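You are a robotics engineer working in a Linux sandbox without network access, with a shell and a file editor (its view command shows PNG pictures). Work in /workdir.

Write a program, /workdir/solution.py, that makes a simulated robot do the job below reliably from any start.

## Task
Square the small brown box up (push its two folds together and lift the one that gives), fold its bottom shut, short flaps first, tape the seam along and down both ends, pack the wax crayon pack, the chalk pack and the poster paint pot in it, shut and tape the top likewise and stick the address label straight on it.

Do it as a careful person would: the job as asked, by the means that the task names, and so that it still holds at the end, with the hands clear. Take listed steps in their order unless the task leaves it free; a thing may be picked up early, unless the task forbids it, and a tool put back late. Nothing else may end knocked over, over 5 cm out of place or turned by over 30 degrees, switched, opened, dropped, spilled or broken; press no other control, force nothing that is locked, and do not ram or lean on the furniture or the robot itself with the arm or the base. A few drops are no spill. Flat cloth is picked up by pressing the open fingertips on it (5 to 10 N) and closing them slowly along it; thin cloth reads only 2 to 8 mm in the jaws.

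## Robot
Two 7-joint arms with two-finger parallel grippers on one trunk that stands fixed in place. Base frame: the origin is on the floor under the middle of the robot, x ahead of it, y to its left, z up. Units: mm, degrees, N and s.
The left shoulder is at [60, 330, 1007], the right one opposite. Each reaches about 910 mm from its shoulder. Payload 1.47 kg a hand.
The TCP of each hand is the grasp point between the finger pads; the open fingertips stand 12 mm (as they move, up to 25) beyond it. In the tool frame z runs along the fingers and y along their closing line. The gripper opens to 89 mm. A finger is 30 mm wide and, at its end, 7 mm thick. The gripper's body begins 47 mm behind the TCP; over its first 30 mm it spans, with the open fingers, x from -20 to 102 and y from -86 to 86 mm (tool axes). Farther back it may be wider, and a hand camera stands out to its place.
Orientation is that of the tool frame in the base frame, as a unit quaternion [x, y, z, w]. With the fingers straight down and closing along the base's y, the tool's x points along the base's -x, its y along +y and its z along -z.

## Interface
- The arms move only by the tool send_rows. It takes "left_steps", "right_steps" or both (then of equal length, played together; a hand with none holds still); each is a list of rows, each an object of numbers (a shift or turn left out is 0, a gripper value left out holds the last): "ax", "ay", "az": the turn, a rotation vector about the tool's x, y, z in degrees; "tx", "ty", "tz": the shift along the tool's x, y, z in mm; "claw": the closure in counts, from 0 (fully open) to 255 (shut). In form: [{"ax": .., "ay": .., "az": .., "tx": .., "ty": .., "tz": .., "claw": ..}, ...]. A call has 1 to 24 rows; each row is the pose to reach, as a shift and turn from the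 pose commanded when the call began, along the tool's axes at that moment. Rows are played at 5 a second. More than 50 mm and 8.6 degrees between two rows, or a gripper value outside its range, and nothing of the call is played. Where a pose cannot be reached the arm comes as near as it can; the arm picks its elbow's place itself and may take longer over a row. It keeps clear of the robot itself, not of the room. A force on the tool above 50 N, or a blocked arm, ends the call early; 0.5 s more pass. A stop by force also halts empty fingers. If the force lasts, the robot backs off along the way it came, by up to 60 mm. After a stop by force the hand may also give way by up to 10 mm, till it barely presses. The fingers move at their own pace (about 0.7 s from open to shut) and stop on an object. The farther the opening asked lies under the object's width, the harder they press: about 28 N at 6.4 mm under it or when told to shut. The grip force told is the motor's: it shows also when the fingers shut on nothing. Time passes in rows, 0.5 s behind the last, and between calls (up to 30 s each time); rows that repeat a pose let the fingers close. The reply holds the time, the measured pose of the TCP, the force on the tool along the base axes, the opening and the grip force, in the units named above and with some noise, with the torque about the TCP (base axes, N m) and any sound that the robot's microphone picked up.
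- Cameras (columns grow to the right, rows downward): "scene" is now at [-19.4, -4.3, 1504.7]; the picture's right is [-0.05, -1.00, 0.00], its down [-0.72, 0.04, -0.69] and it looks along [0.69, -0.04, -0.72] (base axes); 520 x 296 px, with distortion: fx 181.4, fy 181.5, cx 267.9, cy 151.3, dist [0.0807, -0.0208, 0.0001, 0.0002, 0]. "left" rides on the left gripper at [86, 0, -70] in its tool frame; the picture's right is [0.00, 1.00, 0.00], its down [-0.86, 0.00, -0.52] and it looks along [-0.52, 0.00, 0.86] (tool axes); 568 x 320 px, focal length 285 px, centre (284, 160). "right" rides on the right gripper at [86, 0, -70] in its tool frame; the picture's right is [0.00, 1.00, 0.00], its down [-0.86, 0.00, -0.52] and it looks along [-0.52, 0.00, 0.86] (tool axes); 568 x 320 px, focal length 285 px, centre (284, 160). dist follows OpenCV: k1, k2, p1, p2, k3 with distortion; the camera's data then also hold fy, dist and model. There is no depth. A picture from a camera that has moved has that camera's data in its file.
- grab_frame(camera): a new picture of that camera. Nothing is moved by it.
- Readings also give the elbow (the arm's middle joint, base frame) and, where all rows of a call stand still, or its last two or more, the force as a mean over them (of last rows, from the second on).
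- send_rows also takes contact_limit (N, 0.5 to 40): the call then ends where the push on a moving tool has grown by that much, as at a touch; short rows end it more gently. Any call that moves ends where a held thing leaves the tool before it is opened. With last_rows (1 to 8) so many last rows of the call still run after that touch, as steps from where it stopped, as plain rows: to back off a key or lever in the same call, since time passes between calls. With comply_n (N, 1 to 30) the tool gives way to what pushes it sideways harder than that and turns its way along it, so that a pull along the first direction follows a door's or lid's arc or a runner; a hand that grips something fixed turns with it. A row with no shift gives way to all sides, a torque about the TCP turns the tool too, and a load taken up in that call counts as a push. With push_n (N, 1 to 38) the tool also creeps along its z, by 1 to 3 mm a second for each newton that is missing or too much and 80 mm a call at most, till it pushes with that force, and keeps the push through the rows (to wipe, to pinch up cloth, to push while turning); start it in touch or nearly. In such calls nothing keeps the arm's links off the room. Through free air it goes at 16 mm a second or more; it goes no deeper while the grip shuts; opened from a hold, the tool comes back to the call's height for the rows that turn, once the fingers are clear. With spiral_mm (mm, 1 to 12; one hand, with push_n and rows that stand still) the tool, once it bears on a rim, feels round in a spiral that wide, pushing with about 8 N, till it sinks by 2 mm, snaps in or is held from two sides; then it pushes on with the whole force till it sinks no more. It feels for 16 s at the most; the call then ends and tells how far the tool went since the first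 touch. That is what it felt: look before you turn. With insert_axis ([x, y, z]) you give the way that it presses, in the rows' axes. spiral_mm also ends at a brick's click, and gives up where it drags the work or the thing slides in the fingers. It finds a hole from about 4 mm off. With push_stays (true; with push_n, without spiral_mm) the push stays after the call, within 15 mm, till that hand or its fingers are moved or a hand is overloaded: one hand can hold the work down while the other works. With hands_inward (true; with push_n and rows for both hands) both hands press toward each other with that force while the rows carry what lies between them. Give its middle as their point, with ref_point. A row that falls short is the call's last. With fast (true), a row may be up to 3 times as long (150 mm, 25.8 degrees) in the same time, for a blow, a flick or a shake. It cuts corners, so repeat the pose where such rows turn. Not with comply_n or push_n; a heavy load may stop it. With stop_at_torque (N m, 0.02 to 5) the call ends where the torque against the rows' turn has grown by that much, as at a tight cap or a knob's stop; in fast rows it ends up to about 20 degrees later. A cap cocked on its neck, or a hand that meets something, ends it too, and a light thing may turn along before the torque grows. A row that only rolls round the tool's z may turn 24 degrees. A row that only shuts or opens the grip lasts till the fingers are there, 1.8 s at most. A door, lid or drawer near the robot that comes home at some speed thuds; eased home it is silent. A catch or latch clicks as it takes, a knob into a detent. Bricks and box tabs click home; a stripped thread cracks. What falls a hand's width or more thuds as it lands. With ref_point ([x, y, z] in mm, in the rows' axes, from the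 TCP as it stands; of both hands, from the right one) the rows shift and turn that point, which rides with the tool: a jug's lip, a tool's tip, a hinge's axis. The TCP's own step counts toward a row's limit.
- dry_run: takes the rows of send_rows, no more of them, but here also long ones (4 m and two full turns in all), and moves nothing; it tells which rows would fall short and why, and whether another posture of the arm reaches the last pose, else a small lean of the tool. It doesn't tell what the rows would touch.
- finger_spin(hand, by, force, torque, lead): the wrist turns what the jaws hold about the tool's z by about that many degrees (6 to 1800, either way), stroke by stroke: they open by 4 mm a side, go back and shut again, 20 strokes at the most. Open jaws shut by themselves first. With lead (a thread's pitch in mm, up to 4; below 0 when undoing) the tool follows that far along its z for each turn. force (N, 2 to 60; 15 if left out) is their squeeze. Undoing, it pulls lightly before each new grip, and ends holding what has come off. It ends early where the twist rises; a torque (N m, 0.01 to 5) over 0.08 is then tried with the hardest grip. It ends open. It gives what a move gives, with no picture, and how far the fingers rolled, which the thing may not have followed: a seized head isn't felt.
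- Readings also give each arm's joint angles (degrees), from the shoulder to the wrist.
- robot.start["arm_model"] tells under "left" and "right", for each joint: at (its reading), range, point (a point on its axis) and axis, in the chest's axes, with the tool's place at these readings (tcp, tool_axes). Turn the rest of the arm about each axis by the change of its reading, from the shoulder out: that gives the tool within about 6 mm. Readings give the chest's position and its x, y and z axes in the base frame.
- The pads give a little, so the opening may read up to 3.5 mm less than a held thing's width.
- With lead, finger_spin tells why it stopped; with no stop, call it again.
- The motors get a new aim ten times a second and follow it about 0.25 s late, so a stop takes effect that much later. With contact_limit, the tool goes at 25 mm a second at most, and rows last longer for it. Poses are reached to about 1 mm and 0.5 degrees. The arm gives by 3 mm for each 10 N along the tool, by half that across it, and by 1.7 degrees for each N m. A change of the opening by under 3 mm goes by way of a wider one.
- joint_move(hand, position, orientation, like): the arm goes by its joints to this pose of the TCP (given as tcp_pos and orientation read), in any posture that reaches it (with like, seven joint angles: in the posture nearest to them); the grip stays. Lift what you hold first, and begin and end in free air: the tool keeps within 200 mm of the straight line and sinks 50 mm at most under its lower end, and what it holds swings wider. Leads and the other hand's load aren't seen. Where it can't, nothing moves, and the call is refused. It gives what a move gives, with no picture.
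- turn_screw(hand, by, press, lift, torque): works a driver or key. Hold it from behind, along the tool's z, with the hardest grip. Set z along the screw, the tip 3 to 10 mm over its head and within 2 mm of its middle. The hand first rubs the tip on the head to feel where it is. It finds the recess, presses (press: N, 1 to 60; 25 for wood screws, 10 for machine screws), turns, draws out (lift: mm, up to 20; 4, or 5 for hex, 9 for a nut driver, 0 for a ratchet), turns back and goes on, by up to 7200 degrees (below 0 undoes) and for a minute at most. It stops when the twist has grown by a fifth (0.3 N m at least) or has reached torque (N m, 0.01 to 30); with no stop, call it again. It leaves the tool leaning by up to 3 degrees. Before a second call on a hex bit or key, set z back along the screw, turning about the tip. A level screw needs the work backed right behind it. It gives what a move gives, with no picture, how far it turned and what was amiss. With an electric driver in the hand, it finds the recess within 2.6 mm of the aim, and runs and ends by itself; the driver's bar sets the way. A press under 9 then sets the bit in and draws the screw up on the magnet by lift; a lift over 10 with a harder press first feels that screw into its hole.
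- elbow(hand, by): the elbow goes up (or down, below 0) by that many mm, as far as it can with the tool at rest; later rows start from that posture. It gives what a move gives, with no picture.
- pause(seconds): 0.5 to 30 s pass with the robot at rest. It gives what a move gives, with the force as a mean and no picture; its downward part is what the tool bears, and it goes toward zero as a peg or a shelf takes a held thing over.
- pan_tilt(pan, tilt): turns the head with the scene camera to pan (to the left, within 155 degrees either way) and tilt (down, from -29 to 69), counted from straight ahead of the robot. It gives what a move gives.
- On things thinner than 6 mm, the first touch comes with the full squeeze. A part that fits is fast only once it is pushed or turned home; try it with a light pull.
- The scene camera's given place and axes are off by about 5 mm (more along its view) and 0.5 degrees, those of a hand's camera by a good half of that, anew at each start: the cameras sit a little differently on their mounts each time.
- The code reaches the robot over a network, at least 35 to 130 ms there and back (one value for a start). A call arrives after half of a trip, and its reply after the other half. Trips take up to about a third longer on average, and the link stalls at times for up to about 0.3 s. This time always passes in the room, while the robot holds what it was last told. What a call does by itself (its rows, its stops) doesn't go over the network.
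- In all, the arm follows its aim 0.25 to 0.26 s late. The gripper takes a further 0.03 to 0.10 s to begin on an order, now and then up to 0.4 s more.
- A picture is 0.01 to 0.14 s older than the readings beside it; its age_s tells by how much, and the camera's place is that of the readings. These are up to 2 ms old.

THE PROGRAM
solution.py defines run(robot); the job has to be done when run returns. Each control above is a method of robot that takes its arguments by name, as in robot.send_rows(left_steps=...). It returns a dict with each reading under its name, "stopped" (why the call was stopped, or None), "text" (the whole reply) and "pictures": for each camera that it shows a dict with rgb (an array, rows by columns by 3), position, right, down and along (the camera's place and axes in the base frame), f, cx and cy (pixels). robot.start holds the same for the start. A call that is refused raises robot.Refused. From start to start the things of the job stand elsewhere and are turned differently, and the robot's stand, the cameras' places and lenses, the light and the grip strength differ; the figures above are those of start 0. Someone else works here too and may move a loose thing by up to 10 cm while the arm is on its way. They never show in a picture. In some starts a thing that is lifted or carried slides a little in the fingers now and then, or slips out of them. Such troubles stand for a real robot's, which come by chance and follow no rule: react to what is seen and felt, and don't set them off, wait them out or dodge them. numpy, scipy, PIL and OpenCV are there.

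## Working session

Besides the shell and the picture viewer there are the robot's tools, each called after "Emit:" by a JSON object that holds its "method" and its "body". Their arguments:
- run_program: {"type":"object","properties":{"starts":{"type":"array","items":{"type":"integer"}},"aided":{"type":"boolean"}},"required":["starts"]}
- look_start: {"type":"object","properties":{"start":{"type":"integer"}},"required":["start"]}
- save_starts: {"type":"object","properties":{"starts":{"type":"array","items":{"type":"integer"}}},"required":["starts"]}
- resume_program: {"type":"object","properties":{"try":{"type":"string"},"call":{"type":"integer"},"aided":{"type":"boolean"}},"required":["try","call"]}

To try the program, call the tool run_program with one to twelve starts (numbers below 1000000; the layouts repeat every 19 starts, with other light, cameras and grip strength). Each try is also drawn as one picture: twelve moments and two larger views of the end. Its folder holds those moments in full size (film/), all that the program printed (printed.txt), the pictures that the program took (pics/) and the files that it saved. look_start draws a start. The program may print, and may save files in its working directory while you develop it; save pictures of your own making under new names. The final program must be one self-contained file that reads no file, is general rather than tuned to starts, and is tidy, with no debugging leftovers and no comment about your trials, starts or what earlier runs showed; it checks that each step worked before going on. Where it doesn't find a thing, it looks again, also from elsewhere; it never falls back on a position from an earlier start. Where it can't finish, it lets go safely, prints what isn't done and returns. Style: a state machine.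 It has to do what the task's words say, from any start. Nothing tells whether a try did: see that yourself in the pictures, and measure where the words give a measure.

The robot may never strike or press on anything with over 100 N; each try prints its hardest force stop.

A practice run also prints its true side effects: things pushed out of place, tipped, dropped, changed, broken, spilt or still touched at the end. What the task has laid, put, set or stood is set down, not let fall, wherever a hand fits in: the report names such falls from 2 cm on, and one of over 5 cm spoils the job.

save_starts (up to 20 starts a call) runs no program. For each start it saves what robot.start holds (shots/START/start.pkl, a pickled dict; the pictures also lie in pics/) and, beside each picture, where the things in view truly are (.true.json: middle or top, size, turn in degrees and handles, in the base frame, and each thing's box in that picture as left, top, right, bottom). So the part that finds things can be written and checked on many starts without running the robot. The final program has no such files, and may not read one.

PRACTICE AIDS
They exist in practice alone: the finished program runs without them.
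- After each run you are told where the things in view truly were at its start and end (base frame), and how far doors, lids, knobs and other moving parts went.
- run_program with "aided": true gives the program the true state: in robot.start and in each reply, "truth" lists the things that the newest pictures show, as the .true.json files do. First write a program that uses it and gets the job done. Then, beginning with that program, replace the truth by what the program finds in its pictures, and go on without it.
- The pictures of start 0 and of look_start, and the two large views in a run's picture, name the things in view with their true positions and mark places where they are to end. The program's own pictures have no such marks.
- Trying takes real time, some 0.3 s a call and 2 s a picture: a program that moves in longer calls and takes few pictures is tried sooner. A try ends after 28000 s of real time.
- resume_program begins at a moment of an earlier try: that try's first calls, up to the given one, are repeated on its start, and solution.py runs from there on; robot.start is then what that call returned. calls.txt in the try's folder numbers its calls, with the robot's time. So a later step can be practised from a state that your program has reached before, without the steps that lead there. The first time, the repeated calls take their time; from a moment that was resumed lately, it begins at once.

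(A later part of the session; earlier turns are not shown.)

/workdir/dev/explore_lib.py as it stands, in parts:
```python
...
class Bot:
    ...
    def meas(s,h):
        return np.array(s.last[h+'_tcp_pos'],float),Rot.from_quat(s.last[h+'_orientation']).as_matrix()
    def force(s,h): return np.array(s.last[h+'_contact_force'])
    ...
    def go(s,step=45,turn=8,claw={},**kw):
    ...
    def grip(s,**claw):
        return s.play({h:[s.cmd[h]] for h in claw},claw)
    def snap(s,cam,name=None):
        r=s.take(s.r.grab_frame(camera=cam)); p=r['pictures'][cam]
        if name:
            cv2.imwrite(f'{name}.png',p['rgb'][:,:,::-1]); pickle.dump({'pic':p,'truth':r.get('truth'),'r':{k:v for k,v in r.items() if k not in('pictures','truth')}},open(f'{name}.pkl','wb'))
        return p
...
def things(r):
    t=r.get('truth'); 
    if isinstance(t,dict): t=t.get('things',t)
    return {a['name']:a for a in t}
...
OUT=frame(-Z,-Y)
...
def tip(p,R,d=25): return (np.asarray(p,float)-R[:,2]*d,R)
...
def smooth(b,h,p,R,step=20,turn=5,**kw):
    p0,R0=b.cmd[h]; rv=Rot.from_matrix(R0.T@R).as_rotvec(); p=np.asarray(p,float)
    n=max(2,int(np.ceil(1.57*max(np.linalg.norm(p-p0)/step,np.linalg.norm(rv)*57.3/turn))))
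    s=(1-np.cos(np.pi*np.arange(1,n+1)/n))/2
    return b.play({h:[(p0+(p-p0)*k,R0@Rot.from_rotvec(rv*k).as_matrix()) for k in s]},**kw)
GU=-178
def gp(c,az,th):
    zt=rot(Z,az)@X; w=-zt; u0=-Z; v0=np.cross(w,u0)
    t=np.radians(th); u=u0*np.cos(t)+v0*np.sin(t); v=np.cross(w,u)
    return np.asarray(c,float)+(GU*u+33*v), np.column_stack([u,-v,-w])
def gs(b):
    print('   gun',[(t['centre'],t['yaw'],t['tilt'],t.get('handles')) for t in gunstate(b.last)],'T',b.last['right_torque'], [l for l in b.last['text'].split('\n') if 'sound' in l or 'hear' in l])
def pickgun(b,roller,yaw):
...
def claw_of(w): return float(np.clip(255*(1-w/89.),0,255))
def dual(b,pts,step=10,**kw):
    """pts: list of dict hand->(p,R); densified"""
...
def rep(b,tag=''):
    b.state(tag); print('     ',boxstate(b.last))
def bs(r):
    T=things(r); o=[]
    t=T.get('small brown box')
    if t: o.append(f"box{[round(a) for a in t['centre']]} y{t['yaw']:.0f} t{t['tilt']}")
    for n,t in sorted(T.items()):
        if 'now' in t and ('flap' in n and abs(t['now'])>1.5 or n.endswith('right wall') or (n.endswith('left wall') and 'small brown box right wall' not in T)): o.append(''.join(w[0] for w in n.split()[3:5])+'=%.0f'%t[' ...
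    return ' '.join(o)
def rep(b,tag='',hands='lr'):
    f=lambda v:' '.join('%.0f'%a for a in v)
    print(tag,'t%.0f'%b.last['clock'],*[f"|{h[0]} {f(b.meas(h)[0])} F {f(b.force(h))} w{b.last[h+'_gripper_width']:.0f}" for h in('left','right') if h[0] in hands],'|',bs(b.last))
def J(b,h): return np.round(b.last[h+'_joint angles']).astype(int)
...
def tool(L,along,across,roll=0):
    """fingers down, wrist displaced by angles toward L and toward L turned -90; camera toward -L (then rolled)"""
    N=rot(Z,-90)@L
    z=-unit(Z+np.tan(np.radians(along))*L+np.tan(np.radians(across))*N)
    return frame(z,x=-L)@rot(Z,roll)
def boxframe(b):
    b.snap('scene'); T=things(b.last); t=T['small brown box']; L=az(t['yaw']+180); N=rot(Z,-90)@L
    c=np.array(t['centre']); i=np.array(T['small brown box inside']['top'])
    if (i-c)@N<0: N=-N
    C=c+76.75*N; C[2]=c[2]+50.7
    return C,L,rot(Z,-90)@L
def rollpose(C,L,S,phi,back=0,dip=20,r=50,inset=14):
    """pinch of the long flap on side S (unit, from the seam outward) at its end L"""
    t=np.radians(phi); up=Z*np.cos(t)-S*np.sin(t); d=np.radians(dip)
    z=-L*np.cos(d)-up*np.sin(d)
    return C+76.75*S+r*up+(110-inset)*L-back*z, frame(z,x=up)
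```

View /workdir/runs/020_start16/film.png

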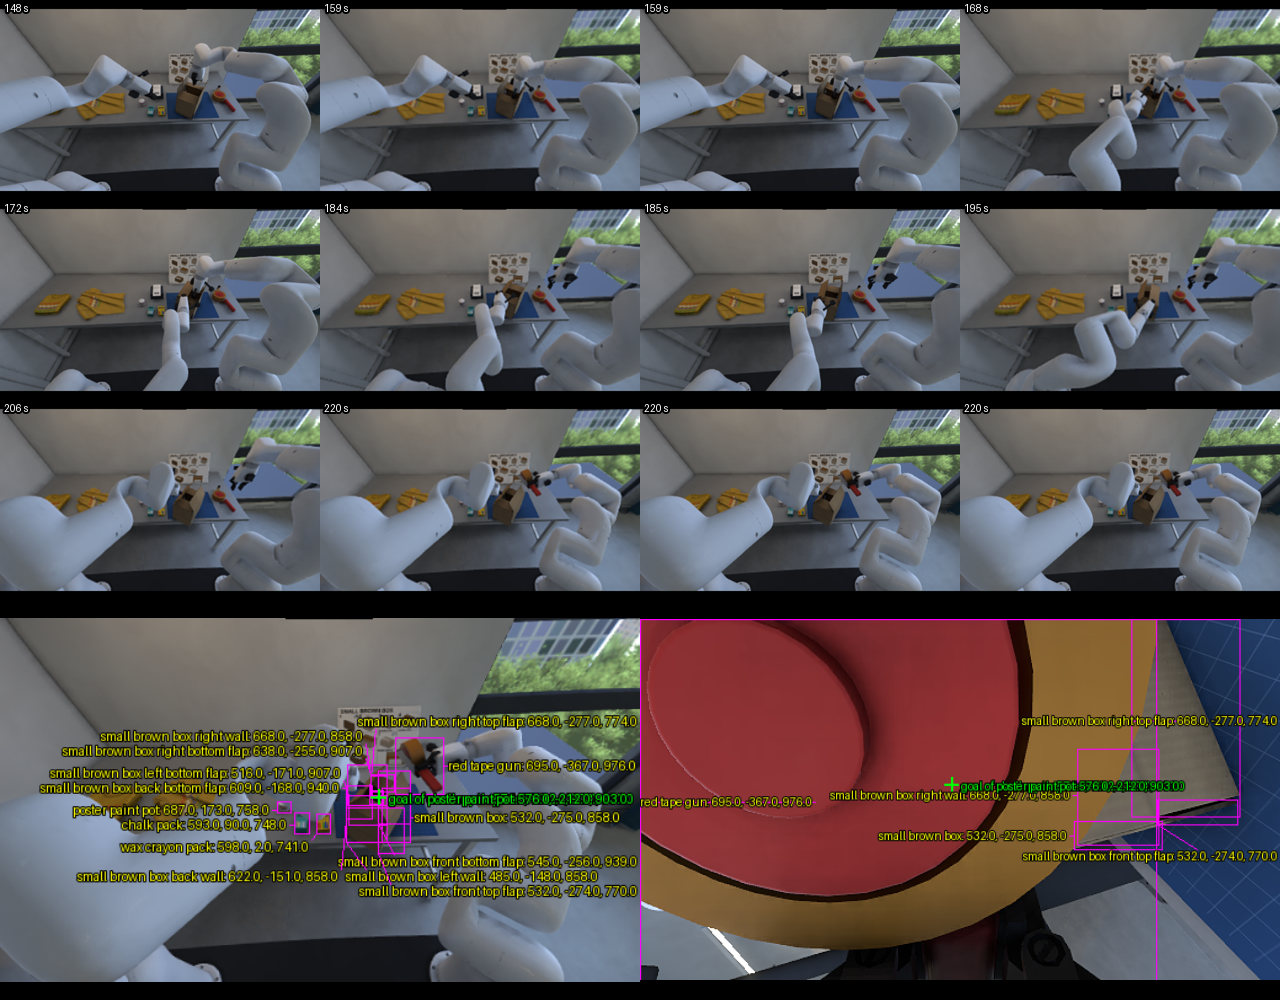

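```bash
cd /workdir && head -30 runs/020_start16/printed.txt; ls runs/020_start16 runs/020_start16/*/; cat dev/mont.py; tail -45 runs/020_start16/calls.txt | cut -c1-110
```

```text
[ 638.5 -236.2  908.7] [-0.9  0.5  0. ]
 t158 |l 430 48 1079 F -0 -0 1 w0 |r 621 -266 910 F -0 2 2 w89 | box[599, -302, 858] y-31 t90 lb=98 rb=98 rw=87
[ 99  36 -64 132  -6 -38  38]
pinch t166 |l 596 -120 958 F 1 0 0 w4 |r 620 -266 910 F 0 -0 2 w89 | box[599, -302, 858] y-31 t90 lb=99 rb=98 rw=88
15 t167 |l 588 -132 960 F 1 1 1 w4 |r 620 -266 910 F 0 -2 3 w89 | box[599, -302, 858] y-31 t89 bb=13 lb=100 rb=98 rw=87
  T [-0.24, 0.07, 0.02]
30 t168 |l 582 -142 954 F -1 2 2 w4 |r 620 -267 910 F 0 1 1 w89 | box[599, -303, 858] y-31 t89 bb=28 lb=100 rb=99 rw=87
  T [-0.31, 0.15, -0.02]
50 t170 |l 576 -153 942 F -0 0 1 w4 |r 620 -266 909 F -1 1 2 w89 | box[599, -302, 858] y-31 t90 bb=49 lb=100 rb=99 rw=87
  T [-0.16, 0.16, -0.02]
70 t171 |l 571 -160 927 F 1 1 0 w4 |r 620 -266 910 F -1 0 1 w89 | box[599, -302, 858] y-31 t90 bb=69 lb=99 rb=98 rw=87
  T [-0.2, 0.07, 0.02]
85 t172 |l 570 -164 929 F -1 -0 17 w5 |r 620 -267 912 F -0 -0 5 w89 | box[600, -300, 858] y-31 t87 bb=74 ft=-6 lb=100 rb=99 rw=87
  T [-1.43, 1.76, 0.1]
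[111  96 -86 110   0 -10  15]
rup t175 |l 568 -165 929 F -3 1 16 w6 |r 616 -274 1018 F 0 0 0 w89 | box[597, -303, 859] y-32 t87 bb=74 ft=-5 lb=100 rb=98 rw=87
back t181 |l 577 -153 941 F -0 -1 11 w4 |r 561 -501 1017 F -0 -0 1 w89 | box[598, -302, 860] y-32 t90 bb=50 bt=2 lb=85 rb=89 rw=88
off t185 |l 512 -132 945 F -0 0 -0 w35 |r 561 -501 1017 F -1 0 1 w89 | box[591, -286, 858] y-18 t90 bb=41 lb=84 rb=88 rw=88
[128  69 -79 112  27   4  48]
pinch t190 |l 502 -257 959 F -0 -0 0 w4 |r 561 -501 1017 F 1 0 -0 w89 | box[591, -286, 858] y-18 t90 bb=41 lb=83 rb=88 rw=88
15 t191 |l 505 -245 958 F 1 -1 1 w4 |r 561 -501 1017 F -0 0 -0 w89 | box[591, -287, 860] y-18 t90 bb=37 fb=14 lb=84 rb=87 rw=89
30 t192 |l 508 -234 953 F 0 -0 3 w4 |r 561 -501 1017 F -1 -0 0 w89 | box[591, -286, 860] y-18 t90 bb=35 fb=29 lb=85 rb=86 rw=90
50 t194 |l 511 -222 943 F -1 0 2 w4 |r 561 -501 1017 F -1 1 0 w89 | box[588, -287, 860] y-18 t90 bb=35 fb=49 lb=87 rb=86 rw=89
70 t195 |l 514 -213 928 F 2 -1 2 w4 |r 561 -501 1017 F -1 0 0 w89 | box[589, -286, 860] y-17 t90 bb=35 fb=69 lb=89 rb=88 rw=89
85 t196 |l 515 -210 930 F -6 4 26 w4 |r 561 -501 1017 F -0 1 -1 w89 | box[590, -287, 871] y-17 t95 bb=35 bt=-9 fb=75 lb=95 rb=88 rw=89
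[ 81  55 -30 108  26 -57  95]
back t198 |l 510 -223 940 F -2 2 13 w4 |r 561 -501 1017 F -0 1 1 w89 | box[587, -290, 859] y-18 t90 bb=35 fb=52 ft=3 lb=88 rb=87 rw=89
off t202 |l 455 -182 943 F -0 -0 0 w35 |r 561 -501 1017 F 0 0 -0 w89 | box[532, -275, 858] y-35 t90 bb=35 fb=38 lb=87 rb=87 rw=89
 t204 |l 448 -52 1079 F 0 -1 1 w35 |r 561 -502 1017 F 0 1 -1 w89 | box[532, -275, 858] y-35 t90 bb=35 fb=38 lb=87 rb=87 rw=89
down t=211.8 | l [ 448.9  -52.  1079.5] F[0.2 0.  0. ] w34.8 g0.1 | r [ 674.  -574.   759.5] F[-0.4 -0.9  0.6] w40.3 g0.1
runs/020_start16:
a1.pkl
a1.png
calls.txt
film
film.png
l0.pkl
l0.png
l1.pkl
l1.png
l2.pkl
l2.png
pics
printed.txt
solution.py

runs/020_start16/film/:
00_148s.png
01_159s.png
02_159s.png
03_168s.png
04_172s.png
05_184s.png
06_185s.png
07_195s.png
08_206s.png
09_220s.png
10_220s.png
11_220s.png

runs/020_start16/pics/:
119_scene.json
119_scene.png
122_left.json
122_left.png
130_scene.json
130_scene.png
131_left.json
131_left.png
138_scene.json
138_scene.png
152_left.json
152_left.png
160_right.json
160_right.png
163_scene.json
163_scene.png
import sys,cv2,numpy as np
# usage: mont.py out cols scale files... (suffix :r rotates by 180)
out,cols,sc=sys.argv[1],int(sys.argv[2]),float(sys.argv[3]); ims=[]
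for f in sys.argv[4:]:
    r=f.endswith(':r'); f=f[:-2] if r else f
    im=cv2.imread(f)
    if im is None: print('missing',f); continue
    if r: im=im[::-1,::-1].copy()
    im=cv2.resize(im,(int(568*sc),int(320*sc)),interpolation=cv2.INTER_CUBIC if sc>1 else cv2.INTER_AREA)
    cv2.putText(im,f.split('/')[-1][:-4],(4,14),0,.5,(0,255,255),1); ims.append(im)
while len(ims)%cols: ims.append(ims[0]*0)
cv2.imwrite(out,np.vstack([np.hstack(ims[i:i+cols]) for i in range(0,len(ims),cols)]))
85 148.8 s send_rows
86 149.0 s grab_frame
87 150.0 s send_rows
88 153.0 s send_rows
89 158.5 s send_rows
90 158.6 s grab_frame
91 162.3 s send_rows
92 164.3 s send_rows
93 164.4 s grab_frame
94 165.6 s send_rows
95 166.9 s send_rows
96 168.1 s send_rows
97 169.5 s send_rows
98 171.0 s send_rows
99 172.2 s send_rows
100 172.3 s grab_frame
101 172.4 s grab_frame
102 175.1 s send_rows
103 179.1 s send_rows
104 181.2 s send_rows
105 183.6 s send_rows
106 184.9 s send_rows
107 185.1 s grab_frame
108 187.1 s send_rows
109 188.5 s send_rows
110 189.7 s send_rows
111 191.0 s send_rows
112 192.3 s send_rows
113 193.7 s send_rows
114 195.2 s send_rows
115 196.4 s send_rows
116 198.4 s send_rows
117 200.5 s send_rows
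118 201.9 s send_rows
119 204.3 s send_rows
120 204.4 s grab_frame
121 205.7 s send_rows
122 207.9 s joint_move
123 208.8 s send_rows
124 211.8 s send_rows
125 213.0 s send_rows
126 215.8 s send_rows
127 216.0 s grab_frame
128 219.6 s send_rows
129 219.7 s grab_frame
```

```bash
cd /workdir && python dev/mont.py m.png 2 1 runs/020_start16/l0.png runs/020_start16/l1.png runs/020_start16/l2.png runs/020_start16/pics/163_scene.png
```

```text
(no output)
```

View /workdir/m.png

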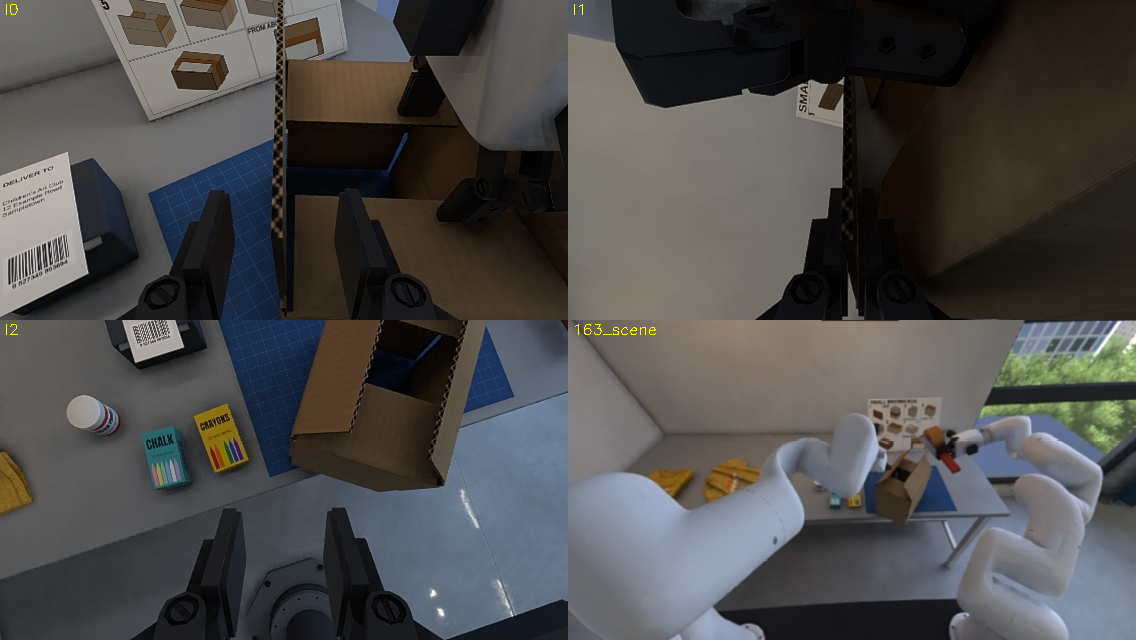

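```bash
cd /workdir && cat > dev/e16.py <<'EOF'
def run(robot):
    b=Bot(robot); C,L,N=boxframe(b); print(C,L); rep(b)
    for S in(N,-N):
        b.go(left=rollpose(C,L,S,0,70),claw={'left':claw_of(45)})
        b.go(left=rollpose(C,L,S,0),step=25); b.grip(left=255); rep(b,'pinch','l')
        dual(b,[dict(left=rollpose(C,L,S,phi)) for phi in(15,30,50,70)],step=8); rep(b,70,'l')
        if S is N:
            p,R=b.cmd['right']; b.go(right=(p+[0,0,110]-10*N,R),step=20); rep(b,'rup','l')
            b.go(right=(np.array([560,-500,1020.]),OUT))
        dual(b,[dict(left=rollpose(C,L,S,phi)) for phi in(55,36)],step=10); rep(b,'back','l')
        b.grip(left=claw_of(22)); rep(b,'open','l'); b.go(left=rollpose(C,L,S,36,70),step=25); rep(b,'off','l')
        C,L,N2=boxframe(b)
    N=N2
    RP=tool(L,40,0); P=C+75*L
    b.go(left=tip(P+[0,0,130],RP,13),claw={'left':0})
    b.grip(right=140)
    pickgun(b,[854,-575.3,759],10)
    for h in(50,30,15,9):
        b.go(left=tip(P+[0,0,h],RP,13),step=10); rep(b,h,'l')
    b.snap('left','l2'); b.snap('scene'); rep(b); print(boxframe(b))
EOF
cat dev/explore_lib.py dev/e16.py > solution.py
```

```text
(no output)
```

Emit:
{"method": "resume_program", "body": {"try": "runs/019_start16", "call": 89, "aided": true}}

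```text
start 16: the program ran to its end; ended at 215 s after 35 calls; force stops 0; side effects: parcel back bottom is still touched; parcel front bottom is still touched; parcel gun is still touched; picture: runs/021_start16/film.png
truly, at the start (base frame, mm): small brown box middle [673.0, -185.0, 734.0], turned -90.0 degrees; wax crayon pack middle [598.0, 2.0, 741.0], turned -87.0 degrees; small brown box inside top [628.0, -185.0, 810.0], turned -90.0 degrees; chalk pack middle [593.0, 90.0, 748.0], turned -94.0 degrees; poster paint pot middle [687.0, 173.0, 758.0], turned -54.0 degrees; address label middle [803.0, 40.0, 805.0], turned -90.0 degrees; small brown box front bottom flap middle [584.0, -185.0, 734.0], turned to 0.0 degrees (shut 90.0, open 0.0); small brown box left bottom flap middle [588.0, -150.0, 740.0], turned to 0.0 degrees (shut 90.0, open 0.0); small brown box back bottom flap middle [584.0, -335.0, 743.0], turned to 0.0 degrees (shut 90.0, open 0.0); small brown box left wall middle [673.0, -150.0, 740.0], turned to 2.0 degrees (shut 90.0, open 0.0); label feeder middle [804.0, 40.0, 767.0], turned -90.0 degrees; small brown box back wall middle [673.0, -335.0, 743.0], turned to 178.0 degrees (shut 90.0, open 0.0)
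truly, at the end (base frame, mm): small brown box middle [597.0, -301.0, 860.0], turned -31.0 degrees; wax crayon pack middle [598.0, 2.0, 741.0], turned -87.0 degrees; small brown box inside top [636.0, -235.0, 905.0], turned -31.0 degrees; chalk pack middle [593.0, 90.0, 748.0], turned -94.0 degrees; small brown box left bottom flap middle [573.0, -196.0, 906.0], turned to 89.4 degrees (shut 90.0, open 0.0); red tape gun middle [696.0, -367.0, 976.0], turned 10.0 degrees; small brown box left wall middle [541.0, -177.0, 858.0], turned to 89.8 degrees (shut 90.0, open 0.0); small brown box front bottom flap middle [616.0, -268.0, 915.0], turned to 84.8 degrees (shut 90.0, open 0.0); small brown box back bottom flap middle [656.0, -201.0, 915.0], turned to 84.9 degrees (shut 90.0, open 0.0); small brown box right bottom flap middle [699.0, -273.0, 909.0], turned to 89.4 degrees (shut 90.0, open 0.0); small brown box back wall middle [677.0, -169.0, 861.0], turned to 90.2 degrees (shut 90.0, open 0.0); small brown box right wall middle [733.0, -293.0, 863.0], turned to 89.8 degrees (shut 90.0, open 0.0); small brown box left top flap middle [543.0, -178.0, 773.0], turned to -0.0 degrees (shut 90.0, open 0.0); small brown box front top flap middle [599.0, -301.0, 772.0], turned to 0.5 degrees (shut 90.0, open 0.0); small brown box right top flap middle [734.0, -294.0, 778.0], turned to 0.0 degrees (shut 90.0, open 0.0); label feeder middle [804.0, 40.0, 767.0], turned -90.0 degrees
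truly, parts that move: small brown box front bottom flap turns from 90 (shut) to 0 (open) degrees: 0 at the start, -1.4 to 84.8 on the way, 84.8 at the end; small brown box left bottom flap turns from 90 (shut) to 0 (open) degrees: 0 at the start, 0 to 99.5 on the way, 89.4 at the end; small brown box back bottom flap turns from 90 (shut) to 0 (open) degrees: 0 at the start, -1.4 to 84.9 on the way, 84.9 at the end; small brown box left wall turns from 90 (shut) to 0 (open) degrees: 2 at the start, 2 to 89.9 on the way, 89.8 at the end; small brown box back wall turns from 90 (shut) to 0 (open) degrees: 178 at the start, 90.1 to 178 on the way, 90.2 at the end; small brown box right bottom flap turns from 90 (shut) to 0 (open) degrees: 73.1 at the start, 73.1 to 98.6 on the way, 89.4 at the end; small brown box right wall turns from 90 (shut) to 0 (open) degrees: 87.4 at the start, 87.4 to 89.9 on the way, 89.8 at the end; small brown box front top flap turns from 90 (shut) to 0 (open) degrees: 0.8 at the start, -0.3 to 1.1 on the way, 0.5 at the end
[ 638.5 -236.2  908.7] [-0.9  0.5  0. ]
 t158 |l 430 48 1079 F -0 -0 1 w0 |r 621 -266 910 F -0 2 2 w89 | box[599, -302, 858] y-31 t90 lb=98 rb=98 rw=87
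pinch t166 |l 596 -121 959 F -0 -0 0 w3 | box[599, -302, 858] y-31 t90 lb=99 rb=98 rw=87
70 t169 |l 571 -160 928 F 0 0 2 w3 | box[600, -301, 858] y-31 t90 bb=69 lb=100 rb=99 rw=88
rup t172 |l 571 -161 928 F -1 -0 2 w3 | box[599, -302, 858] y-31 t90 bb=69 lb=87 rb=89 rw=87
back t177 |l 580 -145 951 F -1 0 0 w3 | box[599, -301, 858] y-31 t90 bb=36 lb=82 rb=88 rw=88
open t178 |l 580 -145 951 F -0 -1 0 w22 | box[600, -301, 858] y-31 t90 bb=35 lb=82 rb=88 rw=88
off t180 |l 517 -125 970 F -0 -0 -0 w22 | box[600, -301, 858] y-31 t90 bb=35 lb=82 rb=88 rw=88
pinch t186 |l 518 -251 961 F 0 -0 0 w4 | box[600, -300, 859] y-31 t90 bb=35 lb=82 rb=88 rw=87
70 t189 |l 542 -212 929 F -1 -0 4 w4 | box[599, -303, 861] y-31 t91 bb=30 bt=2 fb=69 lb=88 rb=88 rw=90
back t191 |l 533 -226 950 F 0 -0 1 w4 | box[599, -301, 859] y-31 t90 bb=30 fb=36 lb=86 rb=85 rw=90
open t192 |l 533 -226 950 F 0 -0 0 w22 | box[599, -301, 858] y-31 t90 bb=30 fb=33 lb=86 rb=85 rw=90
off t193 |l 484 -180 970 F 0 -0 0 w22 | box[599, -301, 858] y-31 t90 bb=30 fb=33 lb=86 rb=85 rw=90
down t=201.3 | l [ 567.7 -190.8 1050.6] F[-0.3 -0.2 -0.6] w88.8 g0.0 | r [ 673.1 -573.5  760.4] F[0.2 0.6 0.6] w40.5 g0.0
 t=205.1 | l [ 567.9 -191.  1050.5] F[-0.4  0.7 -0.4] w88.8 g0.1 | r [ 672.8 -573.9  829.5] F[ 0.2  0.  -2.9] w22.2 g28.1
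   gun [([707.0, -551.0, 833.0], 10.0, 15, [[617.0, -583.0, 828.0]])] T [-0.17, 0.23, 0.02] []
 t=208.9 | l [ 567.9 -191.  1050.5] F[ 0.3 -0.3 -0.1] w88.8 g0.0 | r [ 659.8 -380.4  959.6] F[-0.6  0.1 -4.7] w22.2 g28.0
   gun [([696.0, -367.0, 975.0], 10.0, 70, [[605.0, -389.0, 959.0]])] T [-0.03, 0.29, 0.03] []
50 t211 |l 567 -192 973 F -1 1 4 w89 | box[599, -302, 858] y-31 t90 bb=37 fb=37 lb=86 rb=86 rw=90
30 t212 |l 568 -193 958 F -0 -0 9 w89 | box[599, -302, 858] y-31 t90 bb=48 fb=48 lb=87 rb=87 rw=90
15 t213 |l 568 -194 948 F 1 -1 12 w91 | box[599, -302, 859] y-31 t90 bb=60 fb=59 lb=88 rb=88 rw=90
9 t214 |l 567 -193 930 F 1 -1 14 w91 | box[597, -301, 860] y-31 t90 bb=84 fb=84 lb=89 rb=89 rw=90
 t214 |l 567 -193 930 F 1 -1 14 w91 |r 660 -380 960 F -0 -1 -5 w22 | box[597, -301, 860] y-31 t90 bb=85 fb=84 lb=89 lw=90 rb=89
(array([ 636.5, -235.2,  910.7]), array([-0.9,  0.5,  0. ]), array([0.5, 0.9, 0. ]))
```

```bash
cd /workdir && tail -3 runs/021_start16/calls.txt && cat > dev/e17.py <<'EOF'
def snd(b): return [l for l in b.last['text'].split('\n') if 'sound' in l or 'hear' in l or 'microphone' in l]
def run(robot):
    b=Bot(robot); C,L,N=boxframe(b); a=np.degrees(np.arctan2(N[1],N[0])); C[2]=911
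    G=lambda s,z,th:gp(C+s*L+z*Z,a,th)
    def show(tag):
        p,R=b.meas('right'); c=p-GU*R[:,0]+33*R[:,1]; f=b.force('right')
        print(tag,'s%.0f n%.0f z%.0f'%((c-C)@L,(c-C)@N,(c-C)[2]),'F %.1f %.1f %.1f'%(f@L,f@N,f[2]),'w',b.last['right_gripper_width'],'| lF',b.force('left'),bs(b.last),snd(b))
    p,R=b.cmd['right']
    smooth(b,'right',p+[0,0,190],R,25,6)
    smooth(b,'right',*G(-170,50,-15),25,6); show('above'); print(J(b,'right'))
    smooth(b,'right',*G(-145,-50,-15),20,6); show('side'); b.snap('right','g0')
    b.go(right=G(-110,-50,-15),step=5,contact_limit=2.5); show('touch')
    p,R=b.cmd['right']; s0=(p-GU*R[:,0]+33*R[:,1]-C)@L+4
    b.go(right=G(s0,-50,-15),step=5); show('press')
    for z in(-35,-20,-5):
        b.go(right=G(s0,z,-15),step=5); show('up')
    b.snap('left','l0'); b.snap('right','g1')
    for t in(30,60,90):
        t=np.radians(t); b.go(right=G(s0+10-10*np.cos(t),10*np.sin(t)+2,-10),step=4); show('corner')
    for s in(-90,-60,-30,0):
        b.go(right=G(s,11,-5),step=6); show('top')
    b.snap('left','l1'); b.snap('right','g2'); b.snap('scene'); print([n for n in things(b.last) if 'box' not in n]); gs(b)
EOF
cat dev/explore_lib.py dev/e17.py > solution.py
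```

```text
122 214.6 s grab_frame
123 214.7 s grab_frame
124 214.9 s grab_frame
```

Emit:
{"method": "resume_program", "body": {"try": "runs/021_start16", "call": 121, "aided": true}}

```text
start 16: the program crashed; ended at 217 s after 1 calls; force stops 0; side effects: parcel back bottom is still touched; parcel front bottom is still touched; parcel gun is still touched; picture: runs/022_start16/film.png
truly, at the start (base frame, mm): small brown box middle [673.0, -185.0, 734.0], turned -90.0 degrees; wax crayon pack middle [598.0, 2.0, 741.0], turned -87.0 degrees; small brown box inside top [628.0, -185.0, 810.0], turned -90.0 degrees; chalk pack middle [593.0, 90.0, 748.0], turned -94.0 degrees; poster paint pot middle [687.0, 173.0, 758.0], turned -54.0 degrees; address label middle [803.0, 40.0, 805.0], turned -90.0 degrees; small brown box front bottom flap middle [584.0, -185.0, 734.0], turned to 0.0 degrees (shut 90.0, open 0.0); small brown box left bottom flap middle [588.0, -150.0, 740.0], turned to 0.0 degrees (shut 90.0, open 0.0); small brown box back bottom flap middle [584.0, -335.0, 743.0], turned to 0.0 degrees (shut 90.0, open 0.0); small brown box left wall middle [673.0, -150.0, 740.0], turned to 2.0 degrees (shut 90.0, open 0.0); label feeder middle [804.0, 40.0, 767.0], turned -90.0 degrees; small brown box back wall middle [673.0, -335.0, 743.0], turned to 178.0 degrees (shut 90.0, open 0.0)
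truly, at the end (base frame, mm): small brown box middle [598.0, -301.0, 860.0], turned -31.0 degrees; wax crayon pack middle [598.0, 2.0, 741.0], turned -87.0 degrees; chalk pack middle [593.0, 90.0, 748.0], turned -94.0 degrees; small brown box left bottom flap middle [574.0, -197.0, 906.0], turned to 89.4 degrees (shut 90.0, open 0.0); red tape gun middle [696.0, -367.0, 976.0], turned 10.0 degrees; small brown box left wall middle [543.0, -177.0, 858.0], turned to 89.7 degrees (shut 90.0, open 0.0); small brown box front bottom flap middle [617.0, -267.0, 914.0], turned to 85.1 degrees (shut 90.0, open 0.0); small brown box back bottom flap middle [658.0, -201.0, 914.0], turned to 85.8 degrees (shut 90.0, open 0.0); small brown box right wall middle [734.0, -293.0, 863.0], turned to 89.7 degrees (shut 90.0, open 0.0); small brown box left top flap middle [544.0, -178.0, 773.0], turned to -0.0 degrees (shut 90.0, open 0.0); small brown box front top flap middle [600.0, -301.0, 771.0], turned to 0.1 degrees (shut 90.0, open 0.0); small brown box right top flap middle [736.0, -294.0, 778.0], turned to 0.0 degrees (shut 90.0, open 0.0); box leaflet middle [1072.0, -300.0, 863.0], turned -90.0 degrees
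truly, parts that move: small brown box front bottom flap turns from 90 (shut) to 0 (open) degrees: 0 at the start, -1.4 to 85.1 on the way, 85.1 at the end; small brown box left bottom flap turns from 90 (shut) to 0 (open) degrees: 0 at the start, 0 to 99.5 on the way, 89.4 at the end; small brown box back bottom flap turns from 90 (shut) to 0 (open) degrees: 0 at the start, -1.4 to 85.8 on the way, 85.8 at the end; small brown box left wall turns from 90 (shut) to 0 (open) degrees: 2 at the start, 2 to 89.8 on the way, 89.7 at the end; small brown box back wall turns from 90 (shut) to 0 (open) degrees: 178 at the start, 90.2 to 178 on the way, 90.3 at the end; small brown box right bottom flap turns from 90 (shut) to 0 (open) degrees: 73.1 at the start, 73.1 to 98.5 on the way, 89.4 at the end; small brown box right wall turns from 90 (shut) to 0 (open) degrees: 87.4 at the start, 87.4 to 89.8 on the way, 89.7 at the end; small brown box front top flap turns from 90 (shut) to 0 (open) degrees: 0.8 at the start, -0.1 to 1 on the way, 0.1 at the end
Traceback (most recent call last):
  File "solution.py", line 174, in run
    b=Bot(robot); C,L,N=boxframe(b); a=np.degrees(np.arctan2(N[1],N[0])); C[2]=911
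                        ~~~~~~~~^^^
  File "solution.py", line 163, in boxframe
    c=np.array(t['centre']); i=np.array(T['small brown box inside']['top'])
                                        ~^^^^^^^^^^^^^^^^^^^^^^^^^^
KeyError: 'small brown box inside'
```

```bash
cd /workdir && python - <<'EOF'
s=open('dev/explore_lib.py').read()
s=s.replace("c=np.array(t['centre']); i=np.array(T['small brown box inside']['top'])\n    if (i-c)@N<0: N=-N\n","c=np.array(t['centre'])\n    if 'small brown box inside' in T and (np.array(T['small brown box inside']['top'])-c)@N<0: N=-N\n")
open('dev/explore_lib.py','w').write(s)
EOF
cat dev/explore_lib.py dev/e17.py > solution.py
```

```text
(no output)
```

Emit:
{"method": "resume_program", "body": {"try": "runs/021_start16", "call": 121, "aided": true}}

```text
start 16: the program ran to its end; ended at 247 s after 23 calls; force stops 0; side effects: parcel back bottom is still touched; parcel front bottom is still touched; parcel gun is still touched; picture: runs/023_start16/film.png
truly, at the start (base frame, mm): small brown box middle [673.0, -185.0, 734.0], turned -90.0 degrees; wax crayon pack middle [598.0, 2.0, 741.0], turned -87.0 degrees; small brown box inside top [628.0, -185.0, 810.0], turned -90.0 degrees; chalk pack middle [593.0, 90.0, 748.0], turned -94.0 degrees; poster paint pot middle [687.0, 173.0, 758.0], turned -54.0 degrees; address label middle [803.0, 40.0, 805.0], turned -90.0 degrees; small brown box front bottom flap middle [584.0, -185.0, 734.0], turned to 0.0 degrees (shut 90.0, open 0.0); small brown box left bottom flap middle [588.0, -150.0, 740.0], turned to 0.0 degrees (shut 90.0, open 0.0); small brown box back bottom flap middle [584.0, -335.0, 743.0], turned to 0.0 degrees (shut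 90.0, open 0.0); small brown box left wall middle [673.0, -150.0, 740.0], turned to 2.0 degrees (shut 90.0, open 0.0); label feeder middle [804.0, 40.0, 767.0], turned -90.0 degrees; small brown box back wall middle [673.0, -335.0, 743.0], turned to 178.0 degrees (shut 90.0, open 0.0)
truly, at the end (base frame, mm): small brown box middle [584.0, -295.0, 859.0], turned -32.0 degrees; wax crayon pack middle [598.0, 2.0, 741.0], turned -87.0 degrees; small brown box inside top [624.0, -229.0, 903.0], turned -32.0 degrees; chalk pack middle [593.0, 90.0, 748.0], turned -94.0 degrees; small brown box left bottom flap middle [561.0, -190.0, 906.0], turned to 89.1 degrees (shut 90.0, open 0.0); red tape gun middle [713.0, -285.0, 1067.0], turned -29.0 degrees; small brown box front bottom flap middle [604.0, -263.0, 918.0], turned to 77.5 degrees (shut 90.0, open 0.0); small brown box back bottom flap middle [644.0, -195.0, 917.0], turned to 79.1 degrees (shut 90.0, open 0.0); small brown box left wall middle [529.0, -170.0, 858.0], turned to 90.4 degrees (shut 90.0, open 0.0); small brown box back wall middle [664.0, -163.0, 859.0], turned to 89.6 degrees (shut 90.0, open 0.0); small brown box right bottom flap middle [687.0, -268.0, 907.0], turned to 89.0 degrees (shut 90.0, open 0.0); small brown box left top flap middle [529.0, -171.0, 773.0], turned to -0.0 degrees (shut 90.0, open 0.0); small brown box front top flap middle [585.0, -295.0, 770.0], turned to 0.5 degrees (shut 90.0, open 0.0); small brown box right top flap middle [720.0, -288.0, 774.0], turned to 0.0 degrees (shut 90.0, open 0.0); label feeder middle [804.0, 40.0, 767.0], turned -90.0 degrees
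truly, parts that move: small brown box front bottom flap turns from 90 (shut) to 0 (open) degrees: 0 at the start, 0 to 89.1 on the way, 77.5 at the end; small brown box left bottom flap turns from 90 (shut) to 0 (open) degrees: 0 at the start, 0 to 89.7 on the way, 89.1 at the end; small brown box back bottom flap turns from 90 (shut) to 0 (open) degrees: 0 at the start, 0 to 89.5 on the way, 79.1 at the end; small brown box left wall turns from 90 (shut) to 0 (open) degrees: 2 at the start, 2 to 90.4 on the way, 90.4 at the end; small brown box back wall turns from 90 (shut) to 0 (open) degrees: 178 at the start, 89.6 to 178 on the way, 89.6 at the end; small brown box right bottom flap turns from 90 (shut) to 0 (open) degrees: 89.4 at the start, 89 to 89.7 on the way, 89 at the end; small brown box right wall turns from 90 (shut) to 0 (open) degrees: 89.7 at the start, 89.5 to 89.7 on the way, 89.5 at the end; small brown box left top flap turns from 90 (shut) to 0 (open) degrees: -0 at the start, -0 to -0 on the way, -0 at the end
SHORT right ['right hand out of reach, approached as far as the arm can: row 7 (row 7: the arm is stretched; short by 13.0 mm and 0.0 degrees)']
SHORT right ['right hand out of reach, approached as far as the arm can: row 4 (row 4: the arm is stretched; short by 5.0 mm and 2.0 degrees)']
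above s-236 n-7 z117 F -0.8 0.4 -5.1 w 22.1 | lF [ 1.2 -1.3 12.1] box[598, -300, 861] y-31 t90 bb=88 fb=87 lb=90 rb=90 rw=90 []
[-33  70  38  20  35 119  -4]
SHORT right ['right hand out of reach, approached as far as the arm can: row 6 (row 6: the arm is stretched; short by 6.0 mm and 3.0 degrees)']
side s-242 n-8 z96 F -0.5 -0.1 -3.2 w 22.1 | lF [ 1.3 -0.6 11.9] box[598, -300, 861] y-31 t90 bb=88 fb=88 lb=90 rb=90 rw=90 []
touch s-126 n-6 z-53 F -1.9 -0.2 -4.1 w 22.1 | lF [-0.5  0.   8.1] box[599, -300, 860] y-31 t90 bb=81 fb=80 lb=89 rb=89 rw=90 []
press s-125 n-1 z-52 F -3.5 -0.4 -4.2 w 22.1 | lF [-0.4  0.8  7.3] box[598, -300, 860] y-31 t90 bb=81 fb=80 lb=89 rb=89 rw=90 []
up s-125 n-0 z-36 F -3.4 -0.8 -4.0 w 22.1 | lF [-0.7  0.1  7.7] box[598, -300, 861] y-31 t90 bb=81 fb=80 lb=89 rb=89 rw=90 []
up s-125 n-0 z-21 F -2.8 0.0 -3.5 w 22.1 | lF [0.1 0.4 7. ] box[598, -300, 860] y-31 t90 bb=81 fb=80 lb=89 rb=89 rw=90 []
up s-124 n0 z-7 F -2.4 0.3 -4.0 w 22.1 | lF [-0.5  0.9  7.9] box[598, -300, 860] y-31 t90 bb=81 fb=80 lb=89 rb=89 rw=90 []
corner s-121 n1 z7 F -1.7 -0.1 -1.9 w 22.1 | lF [0.8 0.  7.5] box[599, -301, 860] y-31 t90 bb=81 fb=80 lb=89 lw=90 rb=89 []
corner s-118 n0 z10 F -2.1 -1.3 -2.6 w 22.1 | lF [ 0.8 -0.2  8. ] box[598, -301, 860] y-31 t90 bb=81 fb=80 lb=89 lw=90 rb=89 []
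corner s-116 n-0 z12 F -4.2 0.4 -1.9 w 22.1 | lF [-0.7  0.8  8. ] box[598, -301, 861] y-31 t90 bb=81 fb=80 lb=89 lw=90 rb=89 []
top s-101 n-2 z11 F -7.4 -0.7 -2.3 w 24.3 | lF [-2.8  2.5  8.8] box[595, -300, 859] y-32 t90 bb=81 fb=80 lb=89 lw=90 rb=89 []
top s-74 n-2 z13 F -8.8 -0.3 2.4 w 29.3 | lF [-3.4  3.2  7.6] box[594, -300, 858] y-32 t90 bb=81 fb=80 lb=89 lw=90 rb=89 []
top s-48 n-2 z13 F -10.1 0.5 0.2 w 34.4 | lF [-4.4  1.9  8.8] box[594, -300, 858] y-32 t90 bb=81 fb=80 lb=89 lw=90 rb=89 []
top s-21 n-4 z12 F -11.9 -0.6 -0.4 w 38.3 | lF [-5.   3.9 10.4] box[584, -295, 859] y-32 t90 bb=79 fb=78 lb=89 lw=90 rb=89 []
['wax crayon pack', 'chalk pack', 'red tape gun', 'label feeder']
   gun [([713.0, -285.0, 1067.0], -29.0, 91, [[666.0, -258.0, 1145.0]])] T [-1.13, -1.8, 0.01] []
```

```bash
cd /workdir && python dev/mont.py m.png 2 1.2 runs/023_start16/g0.png runs/023_start16/l0.png runs/023_start16/l1.png runs/023_start16/g2.png runs/023_start16/film/11*.png runs/023_start16/film/05*.png
```

```text
(no output)
```

View /workdir/m.png

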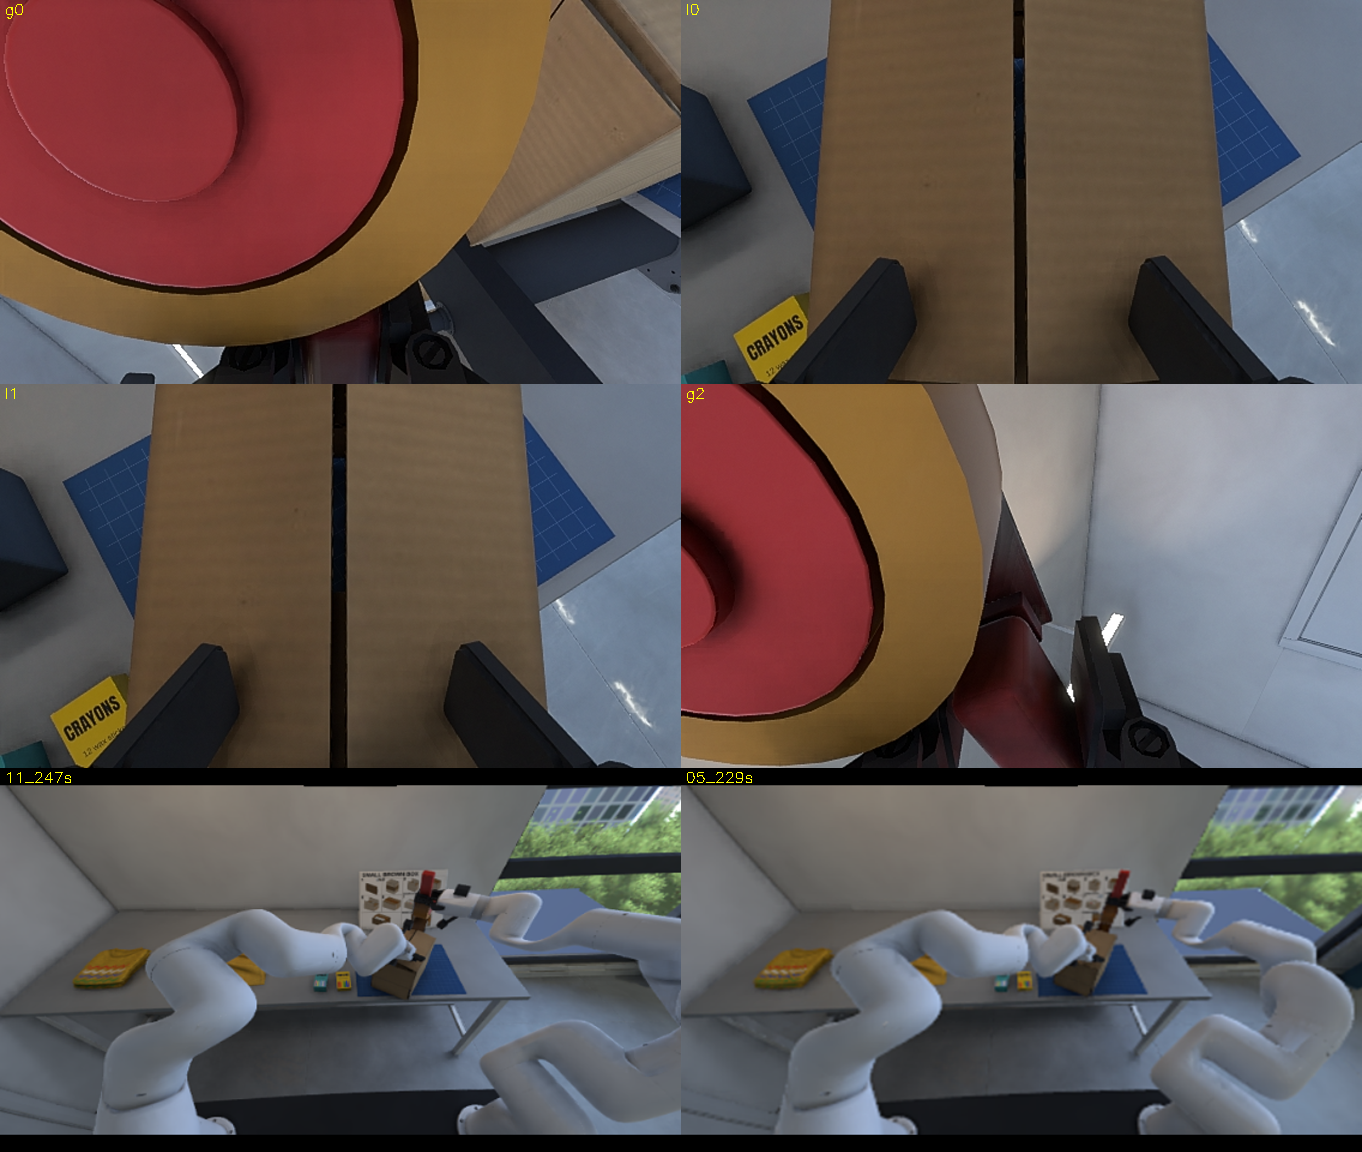

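```bash
cd /workdir && ls runs/00[3-9]_start16/*.png runs/011_start16/*.png | tr '\n' ' '; echo; cat dev/e5.py dev/e6.py | head -70
```

```text
runs/003_start16/box1.png runs/003_start16/box2.png runs/003_start16/film.png runs/003_start16/gun1.png runs/003_start16/gun2.png runs/003_start16/gun3.png runs/003_start16/gun4.png runs/003_start16/lab1.png runs/003_start16/lab2.png runs/003_start16/lab3.png runs/003_start16/scene1.png runs/003_start16/sheet1.png runs/003_start16/sheet2.png runs/004_start16/b1.png runs/004_start16/film.png runs/004_start16/g1.png runs/004_start16/g2.png runs/004_start16/g3.png runs/004_start16/g4.png runs/004_start16/g5.png runs/004_start16/g6.png runs/004_start16/g7.png runs/004_start16/g8.png runs/004_start16/g9.png runs/004_start16/scene1.png runs/005_start16/film.png runs/005_start16/l0.png runs/005_start16/r0.png runs/005_start16/r10.png runs/005_start16/r45.png runs/005_start16/r90.png runs/006_start16/a1.png runs/006_start16/a2.png runs/006_start16/a3.png runs/006_start16/b1.png runs/006_start16/b2.png runs/006_start16/b3.png runs/006_start16/b4.png runs/006_start16/film.png runs/006_start16/s1.png runs/007_start16/a1.png runs/007_start16/film.png runs/008_start16/a1.png runs/008_start16/a2.png runs/008_start16/a3.png runs/008_start16/b1.png runs/008_start16/b2.png runs/008_start16/b3.png runs/008_start16/b4.png runs/008_start16/b5.png runs/008_start16/film.png runs/008_start16/s1.png runs/009_start16/b0.png runs/009_start16/b1.png runs/009_start16/b2.png runs/009_start16/b3.png runs/009_start16/film.png runs/011_start16/back_half.png runs/011_start16/back_high.png runs/011_start16/back_open.png runs/011_start16/back_shut.png runs/011_start16/film.png runs/011_start16/side_high.png runs/011_start16/side_open.png runs/011_start16/side_shut.png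 
def run(robot):
    b=Bot(robot); AZ=60
    d=rot(Z,AZ+90)@X
    b.go(left=(b.cmd['left'][0]+[-40,60,90],b.cmd['left'][1]))
    b.go(left=cam_pose([640,-150,960],[700,-360,770],rot(Z,-80)@-Y))
    for i,(th,dz) in enumerate([(30,6),(0,9),(-25,5),(-37,5)]):
        c=np.array([690,-380,755.])
        smooth(b,'right',*gp(c+[0,0,40],AZ,th),30,8); b.go(right=gp(c+[0,0,12],AZ,th),step=15)
        b.go(right=gp(c-[0,0,20],AZ,th),contact_limit=5); b.state('touch %d'%th); gs(b)
        p,R=b.cmd['right']; p=p-[0,0,dz]
        b.go(right=(p,R)); wrench(b,'right')
        b.go(right=(p+d*20,R),step=5); b.state(); gs(b)
        b.go(right=(p+d*60,R),step=5); b.state(); gs(b)
        b.go(right=(p+d*60+[0,0,40],R),step=8); b.state('lift'); b.snap('left','b%d'%i); gs(b)
    print([t['name'] for t in b.last['truth']])
def run(robot):
    b=Bot(robot)
    jmove(b,'left',[330,480,1150],OUT,[0,0,0,90,0,90,0])
    jmove(b,'right',[330,-520,1150],OUT,[0,0,0,90,0,90,0])
    b.take(robot.pan_tilt(pan=-12,tilt=48))
    b.snap('scene','sc')
    b.go(right=cam_pose([660,-400,1230],[680,-400,740],-Y),left=cam_pose([660,120,1200],[690,100,740],-Y))
    b.snap('right','r1'); b.snap('left','l1')
    b.go(right=cam_pose([690,-580,1130],[700,-590,740],-Y))
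    b.snap('right','r2')
```

```bash
cd /workdir && python dev/mont.py m.png 3 1.0 runs/004_start16/g{1,2,3,4,5,6,7,8,9}.png
```

```text
(no output)
```

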